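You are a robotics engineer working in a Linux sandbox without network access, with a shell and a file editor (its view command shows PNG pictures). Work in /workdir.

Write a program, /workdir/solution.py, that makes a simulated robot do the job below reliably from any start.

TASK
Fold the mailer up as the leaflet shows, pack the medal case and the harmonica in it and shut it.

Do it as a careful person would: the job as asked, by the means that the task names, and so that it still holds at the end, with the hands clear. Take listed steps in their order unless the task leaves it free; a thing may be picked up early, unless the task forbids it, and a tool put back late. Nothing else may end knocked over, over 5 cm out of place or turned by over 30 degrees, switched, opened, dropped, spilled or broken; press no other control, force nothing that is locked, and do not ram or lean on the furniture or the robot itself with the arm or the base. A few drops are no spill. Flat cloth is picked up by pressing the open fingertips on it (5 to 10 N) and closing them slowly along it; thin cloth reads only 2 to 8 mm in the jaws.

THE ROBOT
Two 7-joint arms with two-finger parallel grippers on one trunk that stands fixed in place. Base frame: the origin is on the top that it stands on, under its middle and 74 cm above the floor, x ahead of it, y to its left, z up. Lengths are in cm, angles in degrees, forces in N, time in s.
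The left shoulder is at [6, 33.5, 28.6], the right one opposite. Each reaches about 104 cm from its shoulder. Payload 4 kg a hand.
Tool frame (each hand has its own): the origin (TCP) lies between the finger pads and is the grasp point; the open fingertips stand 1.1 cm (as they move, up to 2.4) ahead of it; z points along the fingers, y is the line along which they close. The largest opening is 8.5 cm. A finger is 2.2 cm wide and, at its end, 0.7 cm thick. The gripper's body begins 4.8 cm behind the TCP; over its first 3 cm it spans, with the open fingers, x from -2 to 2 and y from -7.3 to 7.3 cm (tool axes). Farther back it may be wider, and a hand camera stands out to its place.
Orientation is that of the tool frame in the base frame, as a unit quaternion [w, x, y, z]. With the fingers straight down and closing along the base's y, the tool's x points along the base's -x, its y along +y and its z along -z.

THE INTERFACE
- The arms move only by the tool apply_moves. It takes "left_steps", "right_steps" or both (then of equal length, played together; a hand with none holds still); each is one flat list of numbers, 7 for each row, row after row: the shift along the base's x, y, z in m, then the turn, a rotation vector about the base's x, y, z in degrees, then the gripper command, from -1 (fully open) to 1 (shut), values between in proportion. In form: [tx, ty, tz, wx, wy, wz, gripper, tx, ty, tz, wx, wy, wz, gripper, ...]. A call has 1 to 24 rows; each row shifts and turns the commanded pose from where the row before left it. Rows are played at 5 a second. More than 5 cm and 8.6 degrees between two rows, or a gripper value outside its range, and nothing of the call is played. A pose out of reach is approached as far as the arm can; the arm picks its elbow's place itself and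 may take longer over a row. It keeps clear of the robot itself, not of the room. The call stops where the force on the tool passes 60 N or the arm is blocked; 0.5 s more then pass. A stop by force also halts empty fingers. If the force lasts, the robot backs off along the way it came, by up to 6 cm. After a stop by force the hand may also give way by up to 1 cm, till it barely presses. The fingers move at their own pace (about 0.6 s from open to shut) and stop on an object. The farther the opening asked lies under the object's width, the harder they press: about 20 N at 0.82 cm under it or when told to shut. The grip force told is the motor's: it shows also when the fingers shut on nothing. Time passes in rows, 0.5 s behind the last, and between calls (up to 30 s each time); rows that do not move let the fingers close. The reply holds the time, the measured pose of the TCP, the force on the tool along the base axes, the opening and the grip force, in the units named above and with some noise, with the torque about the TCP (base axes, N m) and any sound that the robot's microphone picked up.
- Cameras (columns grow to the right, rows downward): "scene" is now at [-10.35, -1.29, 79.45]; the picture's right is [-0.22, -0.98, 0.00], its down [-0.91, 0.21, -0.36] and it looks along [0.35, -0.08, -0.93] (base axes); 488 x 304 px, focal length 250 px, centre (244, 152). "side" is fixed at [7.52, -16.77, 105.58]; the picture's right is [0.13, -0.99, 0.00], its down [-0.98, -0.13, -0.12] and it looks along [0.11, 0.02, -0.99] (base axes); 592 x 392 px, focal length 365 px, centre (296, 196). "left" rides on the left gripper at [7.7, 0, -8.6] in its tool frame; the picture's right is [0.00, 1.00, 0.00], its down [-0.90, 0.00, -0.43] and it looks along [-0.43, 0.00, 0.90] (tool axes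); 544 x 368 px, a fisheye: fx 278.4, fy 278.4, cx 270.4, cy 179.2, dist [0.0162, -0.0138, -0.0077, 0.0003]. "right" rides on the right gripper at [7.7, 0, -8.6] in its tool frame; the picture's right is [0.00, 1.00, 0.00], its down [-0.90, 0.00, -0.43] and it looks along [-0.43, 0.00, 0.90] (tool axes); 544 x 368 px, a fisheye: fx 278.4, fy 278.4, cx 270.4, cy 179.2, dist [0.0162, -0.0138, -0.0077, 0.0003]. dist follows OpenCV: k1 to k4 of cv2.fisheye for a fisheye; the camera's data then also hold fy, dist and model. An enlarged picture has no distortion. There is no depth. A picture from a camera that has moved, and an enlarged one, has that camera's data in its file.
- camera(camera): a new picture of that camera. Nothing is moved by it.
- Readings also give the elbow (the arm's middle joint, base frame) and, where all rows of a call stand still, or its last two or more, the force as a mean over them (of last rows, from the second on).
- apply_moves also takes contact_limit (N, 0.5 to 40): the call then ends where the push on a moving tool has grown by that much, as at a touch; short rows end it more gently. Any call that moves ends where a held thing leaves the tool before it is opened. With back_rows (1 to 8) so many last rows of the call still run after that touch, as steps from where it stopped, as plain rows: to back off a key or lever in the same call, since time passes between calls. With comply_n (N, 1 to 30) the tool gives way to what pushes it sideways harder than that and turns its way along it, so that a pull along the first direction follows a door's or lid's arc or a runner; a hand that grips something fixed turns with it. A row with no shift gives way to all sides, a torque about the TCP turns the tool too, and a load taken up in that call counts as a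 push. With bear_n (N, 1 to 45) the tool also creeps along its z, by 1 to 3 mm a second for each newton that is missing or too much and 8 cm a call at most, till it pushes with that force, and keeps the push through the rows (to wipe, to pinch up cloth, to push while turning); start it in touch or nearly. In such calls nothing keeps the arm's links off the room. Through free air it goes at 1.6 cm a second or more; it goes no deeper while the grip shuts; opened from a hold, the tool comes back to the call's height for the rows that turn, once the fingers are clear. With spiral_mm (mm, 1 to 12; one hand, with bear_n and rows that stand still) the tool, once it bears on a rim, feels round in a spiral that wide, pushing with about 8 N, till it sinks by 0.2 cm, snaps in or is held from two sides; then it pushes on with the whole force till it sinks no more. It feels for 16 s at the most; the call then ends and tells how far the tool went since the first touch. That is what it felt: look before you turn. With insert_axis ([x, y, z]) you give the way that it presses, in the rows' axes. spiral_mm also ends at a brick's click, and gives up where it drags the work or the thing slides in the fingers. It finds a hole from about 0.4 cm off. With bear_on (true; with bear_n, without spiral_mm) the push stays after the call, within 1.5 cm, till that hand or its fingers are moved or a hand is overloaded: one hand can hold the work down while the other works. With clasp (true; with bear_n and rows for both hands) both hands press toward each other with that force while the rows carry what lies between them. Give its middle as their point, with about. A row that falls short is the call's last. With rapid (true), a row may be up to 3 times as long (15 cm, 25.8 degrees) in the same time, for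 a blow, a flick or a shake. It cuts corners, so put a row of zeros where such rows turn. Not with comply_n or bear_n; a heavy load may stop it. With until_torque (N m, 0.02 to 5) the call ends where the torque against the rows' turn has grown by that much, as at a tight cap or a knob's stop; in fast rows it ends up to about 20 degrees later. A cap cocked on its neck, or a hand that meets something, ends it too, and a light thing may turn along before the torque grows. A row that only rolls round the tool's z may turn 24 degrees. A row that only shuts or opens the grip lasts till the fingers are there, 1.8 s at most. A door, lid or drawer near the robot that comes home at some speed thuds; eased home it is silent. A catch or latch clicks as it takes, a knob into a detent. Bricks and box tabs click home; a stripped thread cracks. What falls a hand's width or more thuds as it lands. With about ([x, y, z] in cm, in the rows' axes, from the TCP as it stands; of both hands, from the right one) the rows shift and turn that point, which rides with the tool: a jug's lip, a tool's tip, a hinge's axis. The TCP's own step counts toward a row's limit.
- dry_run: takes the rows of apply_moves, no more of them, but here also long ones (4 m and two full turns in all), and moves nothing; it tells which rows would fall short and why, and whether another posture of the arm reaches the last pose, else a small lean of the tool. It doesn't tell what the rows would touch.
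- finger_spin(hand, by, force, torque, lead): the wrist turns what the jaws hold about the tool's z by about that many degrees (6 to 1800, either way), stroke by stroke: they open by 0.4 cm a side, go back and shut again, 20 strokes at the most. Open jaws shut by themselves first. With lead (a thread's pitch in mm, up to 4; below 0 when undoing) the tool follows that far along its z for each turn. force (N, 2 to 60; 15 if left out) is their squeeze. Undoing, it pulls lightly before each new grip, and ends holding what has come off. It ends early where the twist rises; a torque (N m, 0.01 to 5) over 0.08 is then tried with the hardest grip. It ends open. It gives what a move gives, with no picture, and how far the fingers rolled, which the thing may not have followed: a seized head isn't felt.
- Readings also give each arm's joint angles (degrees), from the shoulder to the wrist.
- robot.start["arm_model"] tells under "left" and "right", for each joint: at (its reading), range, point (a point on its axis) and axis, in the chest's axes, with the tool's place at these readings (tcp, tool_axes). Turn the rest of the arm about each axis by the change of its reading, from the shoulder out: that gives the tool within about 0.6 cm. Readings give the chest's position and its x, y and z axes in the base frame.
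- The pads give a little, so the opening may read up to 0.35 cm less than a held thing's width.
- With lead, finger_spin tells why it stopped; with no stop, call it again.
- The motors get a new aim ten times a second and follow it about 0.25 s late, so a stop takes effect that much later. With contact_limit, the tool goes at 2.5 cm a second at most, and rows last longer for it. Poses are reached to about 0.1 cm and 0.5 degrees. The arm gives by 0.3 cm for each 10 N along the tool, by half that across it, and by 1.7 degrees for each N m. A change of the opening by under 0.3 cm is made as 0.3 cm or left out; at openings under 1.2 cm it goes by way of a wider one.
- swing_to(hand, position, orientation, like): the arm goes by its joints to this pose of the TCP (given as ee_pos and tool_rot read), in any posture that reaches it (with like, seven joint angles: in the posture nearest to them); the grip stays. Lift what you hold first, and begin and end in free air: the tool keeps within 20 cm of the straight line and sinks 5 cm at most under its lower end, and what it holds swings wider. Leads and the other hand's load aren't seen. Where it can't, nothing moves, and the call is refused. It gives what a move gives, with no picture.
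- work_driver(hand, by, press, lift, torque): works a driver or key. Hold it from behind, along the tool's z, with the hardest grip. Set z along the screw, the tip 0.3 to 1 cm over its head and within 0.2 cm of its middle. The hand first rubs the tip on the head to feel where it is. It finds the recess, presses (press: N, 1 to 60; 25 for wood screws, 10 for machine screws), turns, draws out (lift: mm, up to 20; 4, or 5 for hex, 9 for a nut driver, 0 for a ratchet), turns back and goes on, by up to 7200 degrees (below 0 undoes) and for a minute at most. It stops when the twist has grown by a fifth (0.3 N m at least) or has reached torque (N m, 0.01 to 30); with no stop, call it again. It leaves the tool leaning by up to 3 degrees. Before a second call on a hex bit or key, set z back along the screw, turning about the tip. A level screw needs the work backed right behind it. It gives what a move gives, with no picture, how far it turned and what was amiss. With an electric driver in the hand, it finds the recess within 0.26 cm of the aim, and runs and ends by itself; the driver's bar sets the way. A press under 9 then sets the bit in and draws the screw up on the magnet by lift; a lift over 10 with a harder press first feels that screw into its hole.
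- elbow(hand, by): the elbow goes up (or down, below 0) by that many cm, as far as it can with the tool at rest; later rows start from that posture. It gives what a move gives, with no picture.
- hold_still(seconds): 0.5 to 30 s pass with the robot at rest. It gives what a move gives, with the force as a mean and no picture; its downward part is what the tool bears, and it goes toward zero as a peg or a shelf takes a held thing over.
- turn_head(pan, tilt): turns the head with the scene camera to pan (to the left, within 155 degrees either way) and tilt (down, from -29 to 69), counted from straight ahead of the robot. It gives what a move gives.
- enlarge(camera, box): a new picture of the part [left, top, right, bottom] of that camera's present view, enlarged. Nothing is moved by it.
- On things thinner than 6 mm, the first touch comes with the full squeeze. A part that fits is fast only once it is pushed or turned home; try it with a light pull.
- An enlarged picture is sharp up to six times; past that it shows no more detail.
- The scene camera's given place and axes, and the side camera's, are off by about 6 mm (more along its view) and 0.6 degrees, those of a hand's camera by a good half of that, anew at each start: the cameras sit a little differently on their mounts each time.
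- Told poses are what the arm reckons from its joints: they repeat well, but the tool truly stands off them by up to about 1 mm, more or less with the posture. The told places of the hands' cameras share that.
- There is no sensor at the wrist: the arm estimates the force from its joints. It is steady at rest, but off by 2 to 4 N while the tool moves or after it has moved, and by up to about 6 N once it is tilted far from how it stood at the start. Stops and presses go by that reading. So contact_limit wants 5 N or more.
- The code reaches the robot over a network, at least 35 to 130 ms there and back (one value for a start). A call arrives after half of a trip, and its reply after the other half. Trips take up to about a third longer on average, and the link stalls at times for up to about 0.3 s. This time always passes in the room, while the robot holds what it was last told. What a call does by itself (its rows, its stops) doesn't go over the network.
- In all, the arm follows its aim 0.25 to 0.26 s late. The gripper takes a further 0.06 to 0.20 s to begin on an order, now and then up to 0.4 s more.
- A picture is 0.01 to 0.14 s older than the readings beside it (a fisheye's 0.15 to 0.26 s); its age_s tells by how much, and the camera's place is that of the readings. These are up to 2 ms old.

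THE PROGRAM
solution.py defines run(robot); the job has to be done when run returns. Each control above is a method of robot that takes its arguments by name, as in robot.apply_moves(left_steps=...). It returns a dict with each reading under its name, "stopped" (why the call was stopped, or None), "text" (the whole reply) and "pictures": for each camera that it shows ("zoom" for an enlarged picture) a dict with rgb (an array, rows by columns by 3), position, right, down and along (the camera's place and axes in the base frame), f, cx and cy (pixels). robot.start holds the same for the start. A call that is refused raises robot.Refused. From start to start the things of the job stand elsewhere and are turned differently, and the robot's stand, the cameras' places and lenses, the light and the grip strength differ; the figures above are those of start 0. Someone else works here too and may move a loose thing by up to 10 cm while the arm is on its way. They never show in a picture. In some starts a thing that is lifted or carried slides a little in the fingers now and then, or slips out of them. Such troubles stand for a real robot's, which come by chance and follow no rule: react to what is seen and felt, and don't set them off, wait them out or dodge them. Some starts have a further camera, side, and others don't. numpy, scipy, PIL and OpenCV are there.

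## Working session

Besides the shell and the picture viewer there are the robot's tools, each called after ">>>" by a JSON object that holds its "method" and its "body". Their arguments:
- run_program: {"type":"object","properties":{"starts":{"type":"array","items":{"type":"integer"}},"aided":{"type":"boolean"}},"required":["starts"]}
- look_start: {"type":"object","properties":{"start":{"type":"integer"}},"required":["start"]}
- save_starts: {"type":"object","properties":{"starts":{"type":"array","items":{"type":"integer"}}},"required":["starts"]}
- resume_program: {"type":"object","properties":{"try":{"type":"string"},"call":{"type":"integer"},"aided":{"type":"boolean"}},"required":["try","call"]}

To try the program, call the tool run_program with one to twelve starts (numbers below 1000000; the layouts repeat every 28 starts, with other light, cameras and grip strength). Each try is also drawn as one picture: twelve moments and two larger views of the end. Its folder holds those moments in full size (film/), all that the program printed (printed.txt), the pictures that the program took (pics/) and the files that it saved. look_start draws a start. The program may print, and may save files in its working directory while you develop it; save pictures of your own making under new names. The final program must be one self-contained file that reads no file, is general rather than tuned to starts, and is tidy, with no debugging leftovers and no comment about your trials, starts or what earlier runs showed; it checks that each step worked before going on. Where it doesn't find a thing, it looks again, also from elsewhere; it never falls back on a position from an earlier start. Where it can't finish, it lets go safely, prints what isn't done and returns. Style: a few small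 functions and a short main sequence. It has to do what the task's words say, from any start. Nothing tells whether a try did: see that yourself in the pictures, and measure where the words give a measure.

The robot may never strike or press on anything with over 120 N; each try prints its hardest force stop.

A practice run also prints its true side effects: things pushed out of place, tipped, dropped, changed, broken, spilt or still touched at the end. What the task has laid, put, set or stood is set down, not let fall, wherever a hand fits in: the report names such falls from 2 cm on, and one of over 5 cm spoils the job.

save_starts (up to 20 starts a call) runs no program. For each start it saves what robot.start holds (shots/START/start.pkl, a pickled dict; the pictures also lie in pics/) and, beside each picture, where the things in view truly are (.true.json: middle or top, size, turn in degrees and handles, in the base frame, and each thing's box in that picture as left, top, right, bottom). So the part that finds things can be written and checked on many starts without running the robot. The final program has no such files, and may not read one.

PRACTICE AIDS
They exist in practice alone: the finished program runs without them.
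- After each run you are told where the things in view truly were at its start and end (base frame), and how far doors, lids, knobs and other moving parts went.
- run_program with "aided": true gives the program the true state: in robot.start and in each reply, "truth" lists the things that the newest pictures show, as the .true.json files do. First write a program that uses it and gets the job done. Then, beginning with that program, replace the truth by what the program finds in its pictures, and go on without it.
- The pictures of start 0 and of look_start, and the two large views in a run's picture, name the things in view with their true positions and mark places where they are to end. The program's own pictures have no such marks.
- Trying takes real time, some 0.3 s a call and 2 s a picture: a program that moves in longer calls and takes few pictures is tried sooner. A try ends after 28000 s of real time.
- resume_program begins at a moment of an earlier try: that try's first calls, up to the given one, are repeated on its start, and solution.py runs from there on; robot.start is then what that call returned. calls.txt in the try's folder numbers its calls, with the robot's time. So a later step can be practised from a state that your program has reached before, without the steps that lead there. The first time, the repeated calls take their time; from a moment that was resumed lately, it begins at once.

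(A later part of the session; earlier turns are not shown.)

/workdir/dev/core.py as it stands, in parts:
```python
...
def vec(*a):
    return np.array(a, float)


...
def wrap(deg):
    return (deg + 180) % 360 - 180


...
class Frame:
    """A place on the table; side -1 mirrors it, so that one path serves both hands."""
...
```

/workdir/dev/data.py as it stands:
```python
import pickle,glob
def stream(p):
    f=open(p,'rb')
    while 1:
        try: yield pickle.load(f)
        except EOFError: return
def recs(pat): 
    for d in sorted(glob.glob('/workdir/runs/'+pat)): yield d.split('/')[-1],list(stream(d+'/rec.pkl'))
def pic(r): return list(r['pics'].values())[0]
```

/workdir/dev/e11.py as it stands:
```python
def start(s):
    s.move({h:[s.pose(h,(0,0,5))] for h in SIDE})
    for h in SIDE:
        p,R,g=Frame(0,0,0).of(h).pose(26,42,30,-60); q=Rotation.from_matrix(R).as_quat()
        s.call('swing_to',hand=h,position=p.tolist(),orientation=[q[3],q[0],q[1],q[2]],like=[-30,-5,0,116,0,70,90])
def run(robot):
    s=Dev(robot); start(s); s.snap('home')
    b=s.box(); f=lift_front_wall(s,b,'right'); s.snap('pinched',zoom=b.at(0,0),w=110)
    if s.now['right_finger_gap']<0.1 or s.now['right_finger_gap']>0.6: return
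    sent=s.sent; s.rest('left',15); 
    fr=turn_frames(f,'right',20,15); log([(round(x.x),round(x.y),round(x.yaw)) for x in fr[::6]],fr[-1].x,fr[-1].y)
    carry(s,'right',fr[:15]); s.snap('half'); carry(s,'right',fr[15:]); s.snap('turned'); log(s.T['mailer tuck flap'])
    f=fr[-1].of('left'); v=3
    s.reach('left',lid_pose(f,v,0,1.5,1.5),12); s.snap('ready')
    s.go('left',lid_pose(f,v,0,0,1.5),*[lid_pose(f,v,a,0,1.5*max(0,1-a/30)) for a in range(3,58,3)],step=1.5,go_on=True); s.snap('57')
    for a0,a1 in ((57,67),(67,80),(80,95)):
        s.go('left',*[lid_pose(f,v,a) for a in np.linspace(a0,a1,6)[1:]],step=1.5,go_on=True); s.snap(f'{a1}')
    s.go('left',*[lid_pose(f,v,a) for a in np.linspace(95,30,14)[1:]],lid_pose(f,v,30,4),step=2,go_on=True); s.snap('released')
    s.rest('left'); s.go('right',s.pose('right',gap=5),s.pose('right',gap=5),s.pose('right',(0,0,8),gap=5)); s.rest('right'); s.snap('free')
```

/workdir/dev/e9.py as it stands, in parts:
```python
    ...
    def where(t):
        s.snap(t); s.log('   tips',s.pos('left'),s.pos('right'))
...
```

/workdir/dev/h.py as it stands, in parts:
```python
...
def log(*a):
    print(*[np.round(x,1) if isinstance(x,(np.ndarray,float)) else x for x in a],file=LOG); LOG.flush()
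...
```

```bash
cd /workdir; ls runs | tail -30; cat dev/lg dev/ls dev/chk dev/geo.py dev/kin.py dev/ortho.py; ls shots/0 shots/0/pics
```

```text
073_start19
074_start19
075_start19
076_start19
077_start19
078_start19
079_start19
080_start19
081_start19
082_start19
083_start19
084_start19
085_start19
086_start0
086_start20
086_start22
086_start4
087_start0
088_start118
088_start149
088_start179
088_start209
088_start241
088_start270
088_start302
088_start332
088_start362
088_start391
088_start58
088_start88
#!/bin/sh
d=$(ls -d /workdir/runs/* | sort -V | tail -1); cat $d/log.txt
#!/bin/sh
# last N runs, trouble lines only
for d in $(ls -d /workdir/runs/* | sort -V | tail -${1:-1}); do echo "== $(basename $d)"; n=$(wc -l < $d/log.txt); head -n $((n-${2:-3})) $d/log.txt | grep -E "OOR|ABORT|NO CLICK|stopped|force|!|blocked|thud|Trouble" | grep -v "heard: click" | cut -c1-230; tail -${2:-3} $d/log.txt | cut -c1-260; done
#!/usr/bin/env python
import sys,glob,pickle
exec(open('/workdir/dev/geo.py').read())
def stream(p):
    f=open(p,'rb')
    while 1:
        try: yield pickle.load(f)
        except EOFError: return
AB={'FW':'front','BW':'back','D':'lid','TF':'tuck'}
for s,n in(('L','left'),('R','right')):
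    for a,b in(('FE','front ear'),('BE','back ear'),('OW','outer'),('WT','top'),('IW','inner'),('DW','wing')): AB[s+a]=n+' '+b
d=sorted(glob.glob('/workdir/runs/*'+(sys.argv[1] if len(sys.argv)>1 else '')+'*'))[-1]
for n,paths,now,st,k,stack in stream(d+'/paths.pkl'):
    if not st.get('box') or not({'glide','enter','leave'}&set(stack)): continue
    C=folded(Frame(*st['box'][:3]),{AB[a]:v for a,v in st.items() if a in AB})
    for h,ps in paths.items():
        worst={}; last=now[h]
        for p in ps:
            m=int(np.linalg.norm(p[0]-last[0])/3)+1
            for i in range(m):
                for t in near(between(last,p,(i+1)/m),C,1.2,skip=('floor','left outer','right outer','left top','right top','left inner','right inner') if p[0][2]<1.2 else ()):
                    a,b=t.rsplit(' ',1); worst[a]=min(worst.get(a,9),float(b))
            last=p
        if worst: print(n+1,h[0],'>'.join(x for x in stack if x not in('run','go','move','insist','<module>'))[-44:],worst)
"""offline clearance checks"""
import numpy as np
exec(open('/workdir/dev/core.py').read()); exec(open('/workdir/dev/model.py').read())
def _box(x0,x1,y0,y1,z0,z1,d=.45):
    g=np.stack(np.meshgrid(*[np.linspace(a,b,max(2,int(abs(b-a)/d)+1)) for a,b in((x0,x1),(y0,y1),(z0,z1))],indexing='ij'),-1)
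    m=np.ones(g.shape[:3],bool); m[1:-1,1:-1,1:-1]=False; return g[m]
def _cyl(r,z0,z1):
    a,z=np.meshgrid(np.linspace(0,6.283,40),np.arange(z0,z1,.6)); return np.stack([r*np.cos(a),r*np.sin(a),z],-1).reshape(-1,3)
_c={}
def hand(gap):
    gap=round(gap,1)
    if gap in _c: return _c[gap]
    t=tips_ahead(gap); h=gap/2; P={}
    fin=[_box(-1.1,1.1,h,h+.7,t-3.7,t,.35),_box(-1.1,1.1,h+.7,h+1.25,t-3.7,t-.9,.35)]
    link=[]
    for z in np.arange(t-3.7,-10,-.4):
        yo=np.interp(-z,[3.7-t,4.6-t,6.3,7.5,10],[h+1.6,h+3,6.3+1.1*gap/8.5,6.3+1.1*gap/8.5,3.75]); yi=np.interp(-z,[3.7-t,4.8],[h,min(h,1)]) if z>-4.8 else 0
        link.append(_box(-2,2,yi,yo,z,z+.01))
    m=lambda L:np.vstack(L+[p*[1,-1,1] for p in L])
    P=dict(finger=m(fin),link=m(link),base=np.vstack([_cyl(3.75,-15,-8),_cyl(4.6,-31,-15)]),block=_box(-5.6,-3,-2.2,2.2,-12,-8),cam=np.vstack([_box(3,9.7,-2.2,2.2,-12,-8.3),_box(3,7.3,-4.6,4.6,-17.8,-15)]))
    _c[gap]={k:v-[0,0,t] for k,v in P.items()}; return _c[gap]
def pts(pose): return {k:pose[0]+v@pose[1].T for k,v in hand(pose[2]).items()}
def dist(P,poly):
    n=np.cross(poly[1]-poly[0],poly[2]-poly[1]); n/=np.linalg.norm(n); h=(P-poly[0])@n
    inside=np.ones(len(P),bool); best=np.full(len(P),1e9)
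    for a,b in zip(poly,np.roll(poly,-1,0)):
        e=b-a; inside&=(P-a)@np.cross(n,e)>=0; t=np.clip((P-a)@e/(e@e),0,1); best=np.minimum(best,np.linalg.norm(P-a-t[:,None]*e,axis=1))
    return np.where(inside,abs(h),best).min()-.15
def near(pose,C,lim=.7,skip=()):
    out=[]
    for k,P in pts(pose).items():
        if P[:,2].min()<lim-.5 and k!='finger': out.append(f'{k}/table {P[:,2].min():.1f}')
        d=np.hypot(P[:,0],P[:,1]).min()-5.5
        if d<lim+.5: out.append(f'{k}/POST {d:.1f}')
        for n,poly in C.items():
            if (k,n) in skip or n in skip: continue
            d=dist(P,poly)
            if d<lim: out.append(f'{k}/{n} {d:.1f}')
    return out
def hands(a,b):
    from scipy.spatial import cKDTree
    A=np.vstack(list(pts(a).values())); B=np.vstack(list(pts(b).values())); return cKDTree(A).query(B)[0].min()
def j6(h,pose):
    """rough range of joint 6 over elbow swivel, and j4"""
    w=pose[0]-33.3*pose[1][:,2]; s=shoulder(h); d=np.linalg.norm(w-s); a,b=42.08,31.43
    if d>a+b: return 'far'
    e=(w-s)/d; x=(a*a-b*b+d*d)/(2*d); r=np.sqrt(max(a*a-x*x,0)); up=UP-e*e[2]; up/=np.linalg.norm(up)
    f=(w-(s+x*e+r*up))/b; return round(d),round(np.degrees(np.arccos(f@pose[1][:,2])))
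"""offline kinematics: fk, ik at a given elbow swivel, path tracking"""
import pickle
from scipy.optimize import least_squares
AM=pickle.load(open('/workdir/shots/19/start.pkl','rb'))['arm_model']
def fk(h,q):
    m=AM[h]; R=np.eye(3); t=np.zeros(3); P=[]
    for a,p,q0,x in zip(m['axis'],m['point'],m['at'],q):
        a=vec(*a)/np.linalg.norm(a); p=vec(*p); P.append(R@p+t+[0,0,28.6])
        r=Rotation.from_rotvec(a*(x-q0),degrees=True).as_matrix(); t=t+R@(p-r@p); R=R@r
    return R@vec(*m['tcp'])+t+[0,0,28.6],R@np.array(m['tool_axes']).T,P
def swivel(h,P):
    e=P[5]-shoulder(h); e/=np.linalg.norm(e); up=UP-e*e[2]; up/=np.linalg.norm(up); d=P[3]-shoulder(h)
    return SIDE[h]*np.degrees(np.arctan2(d@np.cross(up,e),d@up))
def ik(h,pose,q0,sw=None):
    tcp=pose[0]-tips_ahead(pose[2])*pose[1][:,2]
    def res(q):
        p,R,P=fk(h,q); return np.r_[p-tcp,Rotation.from_matrix(R@pose[1].T).as_rotvec()*30,(q-q0)*.002,0 if sw is None else (swivel(h,P)-sw)*.1]
    r=least_squares(res,np.array(q0,float)); return r.x,round(swivel(h,fk(h,r.x)[2]))
def track(h,poses,q,sw=None,n=6):
    out=[]; p=fk(h,q); last=(p[0]+tips_ahead(0)*p[1][:,2],p[1],0)
    for b in poses:
        for k in range(1,n+1): q,s=ik(h,between(last,b,k/n),q,sw)
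        last=b; out.append((q,s))
    return out
def show(h,poses,q,sw=None):
    for q,s in track(h,poses,q,sw): print(np.round(q).astype(int).tolist(),'sw',s,'elbow',np.round(fk(h,q)[2][3]).tolist())
    return q
HOME=np.array([-11,16,0,138,0,26,102.])
import pickle,cv2,numpy as np
def ortho(p,S=2.0,x0=62,x1=-38,y0=68,y1=-62):
    xs=np.arange(x0,x1,-1/S); ys=np.arange(y0,y1,-1/S)
    Y,X=np.meshgrid(ys,xs); d=np.dstack([X,Y,0*X])-p['position']
    u=p['cx']+p['f']*(d@p['right'])/(d@p['along']); v=p['cy']+p['f']*(d@p['down'])/(d@p['along'])
    im=cv2.remap(p['rgb'][:,:,::-1],u.astype('f'),v.astype('f'),cv2.INTER_LINEAR).copy()
    for x in (0,30,40): cv2.line(im,(0,int((x0-x)*S)),(999,int((x0-x)*S)),(0,0,255) if x==0 else (0,160,0),1)
    cv2.line(im,(int(y0*S),0),(int(y0*S),999),(0,0,255),1)
    for y in (33,-33): cv2.circle(im,(int((y0-y)*S),int((x0-6)*S)),int(4.6*S),(0,0,255),1)
    return im
if __name__=='__main__':
    ims=[]
    for i in range(28):
        s=pickle.load(open(f'shots/{i}/start.pkl','rb'))
        im=ortho(s['pictures']['side']); cv2.putText(im,str(i),(3,16),0,.6,(0,255,255),2); ims.append(im)
    ims+= [ims[0]*0]*2
    cv2.imwrite('v/a.png',np.vstack([np.hstack(ims[i:i+6]) for i in range(0,30,6)]))
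shots/0:
pics
start.pkl

shots/0/pics:
000_left.json
000_left.png
000_left.true.json
000_right.json
000_right.png
000_right.true.json
000_scene.json
000_scene.png
000_scene.true.json
000_side.json
000_side.png
000_side.true.json
```

View /workdir/start0/pics/000_scene.png

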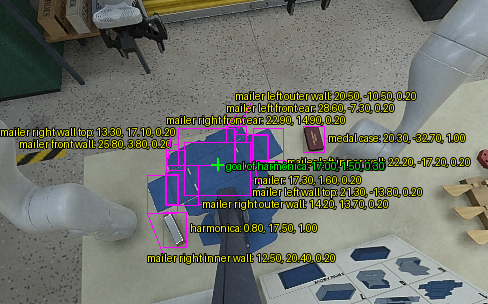

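```bash
cd /workdir && cat > /tmp/m.py <<'E'
import sys; sys.path.insert(0,'dev')
from data import *
import numpy as np,cv2
ims=[]
for name,R in recs('088*'):
    r=[x for x in R if x['tag']=='survey'][0]; p=pic(r)
    im=p['rgb'][:,:,::-1].copy(); cv2.putText(im,name[9:]+' L%d'%(int(name[9:])%28),(3,16),0,.6,(0,255,255),2); ims.append(im)
    print(name,[x['tag'] for x in R],{k:(v if k!='rgb' else v.shape) for k,v in p.items() if k in('f','cx','cy','rgb','dist','model','position')})
cv2.imwrite('v/a.png',np.vstack([np.hstack(ims[i:i+3]) for i in range(0,12,3)]))
E
python /tmp/m.py | cut -c1-330
```

```text
088_start118 ['survey', 'survey', 'survey', 'zoom', 'calib', 'calib', 'hover medal case', 'hover harmonica'] {'position': array([-10.2 ,   0.  ,  79.45]), 'f': 233.4, 'cx': 244.0, 'cy': 152.0, 'rgb': (304, 488, 3)}
088_start149 ['survey', 'survey', 'survey', 'zoom', 'calib', 'calib', 'hover medal case', 'hover harmonica'] {'position': array([-10.21,   0.  ,  79.44]), 'f': 223.6, 'cx': 244.0, 'cy': 152.0, 'rgb': (304, 488, 3)}
088_start179 ['survey', 'survey', 'survey', 'zoom', 'calib', 'calib', 'hover medal case', 'hover harmonica'] {'position': array([-10.19,   0.  ,  79.45]), 'f': 232.2, 'cx': 244.0, 'cy': 152.0, 'rgb': (304, 488, 3)}
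088_start209 ['survey', 'survey', 'survey', 'zoom', 'calib', 'calib', 'hover medal case', 'hover harmonica'] {'position': array([-10.18,  -0.  ,  79.46]), 'f': 221.8, 'cx': 244.0, 'cy': 152.0, 'rgb': (304, 488, 3)}
088_start241 ['survey', 'survey', 'survey', 'zoom', 'calib', 'calib', 'hover medal case', 'hover harmonica'] {'position': array([-1.018e+01,  1.000e-02,  7.946e+01]), 'f': 247.6, 'cx': 244.0, 'cy': 152.0, 'rgb': (304, 488, 3)}
088_start270 ['survey', 'survey', 'survey', 'zoom', 'calib', 'calib', 'hover medal case', 'hover harmonica'] {'position': array([-1.019e+01, -1.000e-02,  7.946e+01]), 'f': 194.5, 'cx': 244.0, 'cy': 152.0, 'rgb': (304, 488, 3)}
088_start302 ['survey', 'survey', 'survey', 'zoom', 'calib', 'calib', 'hover medal case', 'hover harmonica'] {'position': array([-10.2 ,   0.  ,  79.45]), 'f': 198.9, 'cx': 244.0, 'cy': 152.0, 'rgb': (304, 488, 3)}
088_start332 ['survey', 'survey', 'survey', 'zoom', 'calib', 'calib', 'hover medal case', 'hover harmonica'] {'position': array([-10.21,  -0.  ,  79.45]), 'f': 211.1, 'cx': 244.0, 'cy': 152.0, 'rgb': (304, 488, 3)}
088_start362 ['survey', 'survey', 'survey', 'zoom', 'calib', 'calib', 'hover medal case', 'hover harmonica'] {'position': array([-10.19,  -0.  ,  79.45]), 'f': 199.6, 'cx': 244.0, 'cy': 152.0, 'rgb': (304, 488, 3)}
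088_start391 ['survey', 'survey', 'survey', 'zoom', 'calib', 'calib', 'hover medal case', 'hover harmonica'] {'position': array([-1.020e+01, -1.000e-02,  7.945e+01]), 'f': 252.5, 'cx': 244.0, 'cy': 152.0, 'rgb': (304, 488, 3)}
088_start58 ['survey', 'survey', 'survey', 'zoom', 'calib', 'calib', 'hover medal case', 'hover harmonica'] {'position': array([-10.21,   0.  ,  79.45]), 'f': 245.3, 'cx': 244.0, 'cy': 152.0, 'rgb': (304, 488, 3)}
088_start88 ['survey', 'survey', 'survey', 'zoom', 'calib', 'calib', 'hover medal case', 'hover harmonica'] {'position': array([-10.2 ,  -0.  ,  79.45]), 'f': 210.8, 'cx': 244.0, 'cy': 152.0, 'rgb': (304, 488, 3)}
```

View /workdir/v/a.png

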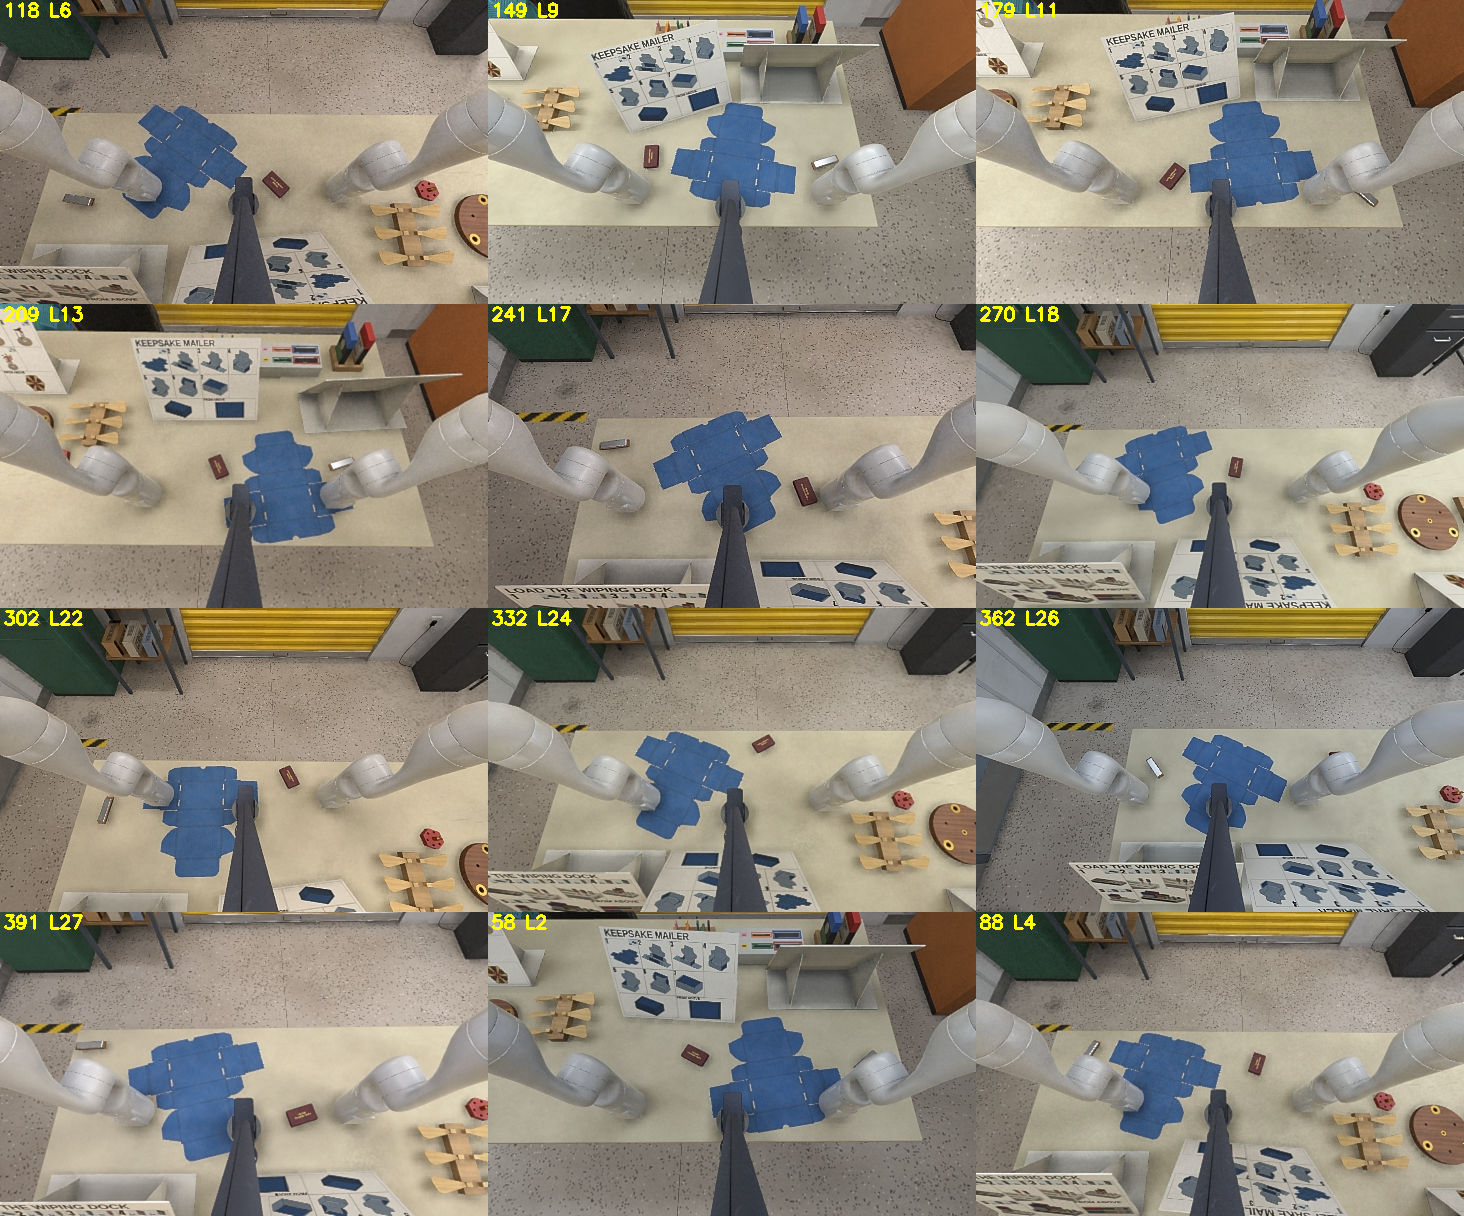

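```bash
cd /workdir && cat > /tmp/m.py <<'E'
import sys; sys.path.insert(0,'dev')
from data import *
import numpy as np,cv2,collections
c=collections.Counter()
for i in range(28):
    s=pickle.load(open(f'shots/{i}/start.pkl','rb'))
    for k,p in s['pictures'].items(): c[k,p['rgb'].shape,p.get('model'),tuple(sorted(p))]+=1
for k,v in c.items(): print(k,v)
ims=[]
for name,R in recs('088*'):
    for r in R:
        if r['tag'].startswith('hover'):
            p=pic(r); im=cv2.resize(p['rgb'][:,:,::-1],None,fx=.5,fy=.5,interpolation=cv2.INTER_AREA); cv2.putText(im,name[9:],(3,16),0,.6,(0,255,255),2); ims.append(im)
    print(name,[(round(pic(r)['f']),pic(r).get('model')) for r in R[:4]], type(pic(R[3])['position']),type(pic(R[3])['right']), pic(R[3])['cx'])
cv2.imwrite('v/a.png',np.vstack([np.hstack(ims[i:i+6]) for i in range(0,24,6)]))
print({k:v for k,v in R[0]['T']['harmonica'].items()}); print(R[0]['T']['mailer'])
E
python /tmp/m.py | cut -c1-330
```

```text
('scene', (304, 488, 3), None, ('age_s', 'along', 'cx', 'cy', 'down', 'f', 'position', 'rgb', 'right')) 28
('right', (368, 544, 3), 'fisheye', ('age_s', 'along', 'cx', 'cy', 'dist', 'down', 'f', 'fy', 'model', 'position', 'rgb', 'right')) 28
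('left', (368, 544, 3), 'fisheye', ('age_s', 'along', 'cx', 'cy', 'dist', 'down', 'f', 'fy', 'model', 'position', 'rgb', 'right')) 28
('side', (392, 592, 3), None, ('age_s', 'along', 'cx', 'cy', 'down', 'f', 'position', 'rgb', 'right')) 28
088_start118 [(233, None), (278, 'fisheye'), (278, 'fisheye'), (394, None)] <class 'numpy.ndarray'> <class 'numpy.ndarray'> 244.0
088_start149 [(224, None), (278, 'fisheye'), (278, 'fisheye'), (378, None)] <class 'numpy.ndarray'> <class 'numpy.ndarray'> 244.0
088_start179 [(232, None), (278, 'fisheye'), (278, 'fisheye'), (392, None)] <class 'numpy.ndarray'> <class 'numpy.ndarray'> 244.0
088_start209 [(222, None), (278, 'fisheye'), (278, 'fisheye'), (375, None)] <class 'numpy.ndarray'> <class 'numpy.ndarray'> 244.0
088_start241 [(248, None), (278, 'fisheye'), (278, 'fisheye'), (418, None)] <class 'numpy.ndarray'> <class 'numpy.ndarray'> 244.0
088_start270 [(194, None), (278, 'fisheye'), (278, 'fisheye'), (328, None)] <class 'numpy.ndarray'> <class 'numpy.ndarray'> 244.0
088_start302 [(199, None), (278, 'fisheye'), (278, 'fisheye'), (336, None)] <class 'numpy.ndarray'> <class 'numpy.ndarray'> 244.0
088_start332 [(211, None), (278, 'fisheye'), (278, 'fisheye'), (357, None)] <class 'numpy.ndarray'> <class 'numpy.ndarray'> 244.0
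088_start362 [(200, None), (278, 'fisheye'), (278, 'fisheye'), (337, None)] <class 'numpy.ndarray'> <class 'numpy.ndarray'> 244.0
088_start391 [(252, None), (278, 'fisheye'), (278, 'fisheye'), (426, None)] <class 'numpy.ndarray'> <class 'numpy.ndarray'> 244.0
088_start58 [(245, None), (278, 'fisheye'), (278, 'fisheye'), (414, None)] <class 'numpy.ndarray'> <class 'numpy.ndarray'> 244.0
088_start88 [(211, None), (278, 'fisheye'), (278, 'fisheye'), (356, None)] <class 'numpy.ndarray'> <class 'numpy.ndarray'> 244.0
{'name': 'harmonica', 'centre': [25.4, 52.5, 1.0], 'size': [10.2, 2.7, 1.9], 'yaw': -23.0, 'tilt': 0, 'foot_top_z': [0.0, 1.9]}
{'name': 'mailer', 'centre': [20.7, 21.8, 0.2], 'size': [18.6, 11.3, 0.3], 'yaw': 75.0, 'tilt': 0, 'foot_top_z': [0.0, 0.3]}
```

View /workdir/v/a.png

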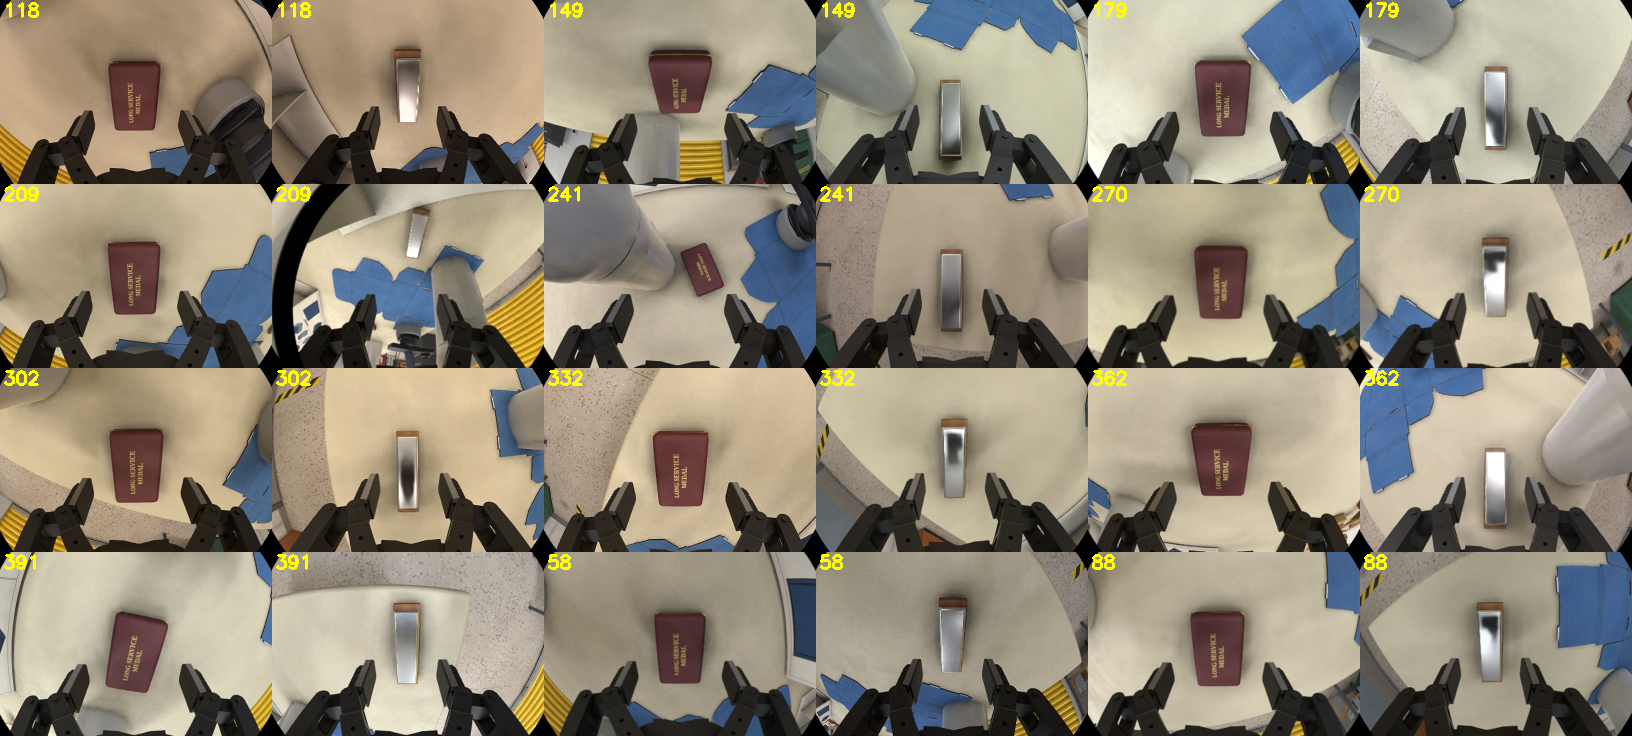

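```bash
cd /workdir && cat > dev/see.py <<'E'


def project(picture, points):
    """The columns and rows of these points in a plain or a fisheye picture."""
    x, y, z = ((points - picture["position"]) @ picture[axis] for axis in ("right", "down", "along"))
    aslant = np.hypot(x, y) + 1e-9
    angle = np.minimum(np.arctan2(aslant, z), 1.5)
    if picture.get("model") == "fisheye":
        spread = angle * np.polyval([*picture["dist"][::-1], 1], angle ** 2) / aslant
    else:
        spread = np.tan(angle) / aslant
    columns = picture["cx"] - 0.5 + picture["f"] * spread * x
    rows = picture["cy"] - 0.5 + picture.get("fy", picture["f"]) * spread * y
    return columns.astype(np.float32), rows.astype(np.float32)


def ramp(value, low, high):
    return np.clip((value - low) / (high - low), 0, 1).astype(np.float32)


class Plan:
    """A picture redrawn as it falls on the table's plane, with its colours told against the table's own."""

    def __init__(self, picture, xs, ys, cell):
        self.camera, self.corner, self.cell = picture["position"], vec(xs[0], ys[0]), cell
        self.x, self.y = np.meshgrid(np.arange(*xs, cell), np.arange(*ys, cell), indexing="ij")
        rgb = cv2.remap(picture["rgb"], *project(picture, np.dstack([self.x, self.y, 0 * self.x])), cv2.INTER_LINEAR)
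        r, g, b = np.log(rgb + 4.0).transpose(2, 0, 1)
        tone = np.dstack([r - g, b - g, g])
        lit = tone[(g > 4) & (self.x < 36)][::5] if ((g > 4) & (self.x < 36)).any() else tone[0]
        table = np.percentile(lit, 10, axis=0)
        for _ in range(3):
            table = np.median(lit[abs(lit[:, 1] - table[1]) < 0.06], axis=0)
        self.red, self.blue, self.light = (tone - table).transpose(2, 0, 1)
        self.seen = rgb.max(axis=2) > 0

    def broad(self, mask, width):
        """Those parts of the mask that are at least so wide."""
        return cv2.morphologyEx(mask.astype(np.uint8), cv2.MORPH_OPEN, np.ones([int(width / self.cell) | 1] * 2, np.uint8)) > 0

    def card(self):
        """1 on blue card, -1 off it, and near 0 where the robot may hide it."""
        blueness = self.blue - self.red
        robot = self.broad((blueness < 0.45) & ((self.blue > 0.08) | (self.light < -1)), 0.7)
        return np.where(robot | ~self.seen, -0.05, 2 * ramp(blueness, 0.05, 0.65) - 1).astype(np.float32)

    def outline(self, corners, rise=0.0):
        """Where the camera, if it stands higher by rise, sees these corners; in sixteenths of a cell."""
        spots = self.camera[:2] + (corners[:, :2] - self.camera[:2]) * self.camera[2] / (self.camera[2] + rise - corners[:, 2:])
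        return np.round(16 * (spots - self.corner)[:, ::-1] / self.cell).astype(np.int32)
E
cat > dev/vt.py <<'E'
import sys,time; sys.path.insert(0,'/workdir/dev')
from data import *
import cv2
for f in ('core','model','items','see'): exec(open(f'/workdir/dev/{f}.py').read())
def tbox(r):
    m=r['T']['mailer']; return Frame(*m['centre'][:2],wrap(m['yaw']+90))
NAMES={'front wall':'front','back wall':'back','lid':'lid','tuck flap':'tuck'}
for s,o in(('left','left'),('right','right')):
    for a,b in(('front ear','front ear'),('back ear','back ear'),('outer wall','outer'),('wall top','top'),('inner wall','inner'),('lid wing','wing')): NAMES[s+' '+a]=o+' '+b
def tang(r): return {NAMES[n[7:]]:t['now'] for n,t in r['T'].items() if n.startswith('mailer ') and 'now' in t}
def show(ims,cols,scale=1):
    h=max(i.shape[0] for i in ims); w=max(i.shape[1] for i in ims)
    ims=[np.pad(i if i.ndim==3 else np.dstack([i]*3),((0,h-i.shape[0]),(0,w-i.shape[1]),(0,0))) for i in ims]; ims+=[ims[0]*0]*(-len(ims)%cols)
    im=np.vstack([np.hstack(ims[i:i+cols]) for i in range(0,len(ims),cols)])
    cv2.imwrite('/workdir/v/a.png',cv2.resize(im,None,fx=scale,fy=scale,interpolation=cv2.INTER_AREA))
def grey(e): return np.ascontiguousarray(np.dstack([((e+1)*127).astype(np.uint8)]*3))
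def flip(im): return np.ascontiguousarray(im[::-1,::-1])
def label(im,t): cv2.putText(im,t,(3,16),0,.55,(0,200,255),2); return im
E
cat > /tmp/m.py <<'E'
exec(open('/workdir/dev/vt.py').read())
for name,R in recs('081*'):
    print(sorted(R[-1]['T']))
    Z=[r for r in R if pic(r)['f']>300]
    print([(i,r['tag']) for i,r in enumerate(Z)])
    ims=[]
    for i in (1,3,5,7,9,10,11,12,13,17,19,20):
        r=Z[i]; b=tbox(r); P=Plan(pic(r),(b.x-15,b.x+28),(b.y-26,b.y+26),.125)
        ims.append(label(flip(grey(P.card())),f"{i} {r['tag']}"))
    show(ims,4)
E
python /tmp/m.py | cut -c1-900
```

```text
['fan vane', 'harmonica', 'mailer', 'mailer back wall', 'mailer front wall', 'mailer inside', 'mailer leaflet', 'mailer left back ear', 'mailer left front ear', 'mailer left inner wall', 'mailer left lid wing', 'mailer left outer wall', 'mailer left wall top', 'mailer lid', 'mailer right back ear', 'mailer right front ear', 'mailer right inner wall', 'mailer right lid wing', 'mailer right outer wall', 'mailer right wall top', 'mailer tuck flap', 'medal case', 'pyramid base', 'vane holder']
[(0, 'box'), (1, 'box'), (2, 'held'), (3, 'carried'), (4, 'held'), (5, 'front'), (6, 'walls'), (7, 'before ear'), (8, 'before ear'), (9, 'ears'), (10, 'prised'), (11, 'side'), (12, 'box'), (13, 'before ear'), (14, 'before ear'), (15, 'ears'), (16, 'prised'), (17, 'side'), (18, 'box'), (19, 'box'), (20, 'packed'), (21, 'held')]
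```

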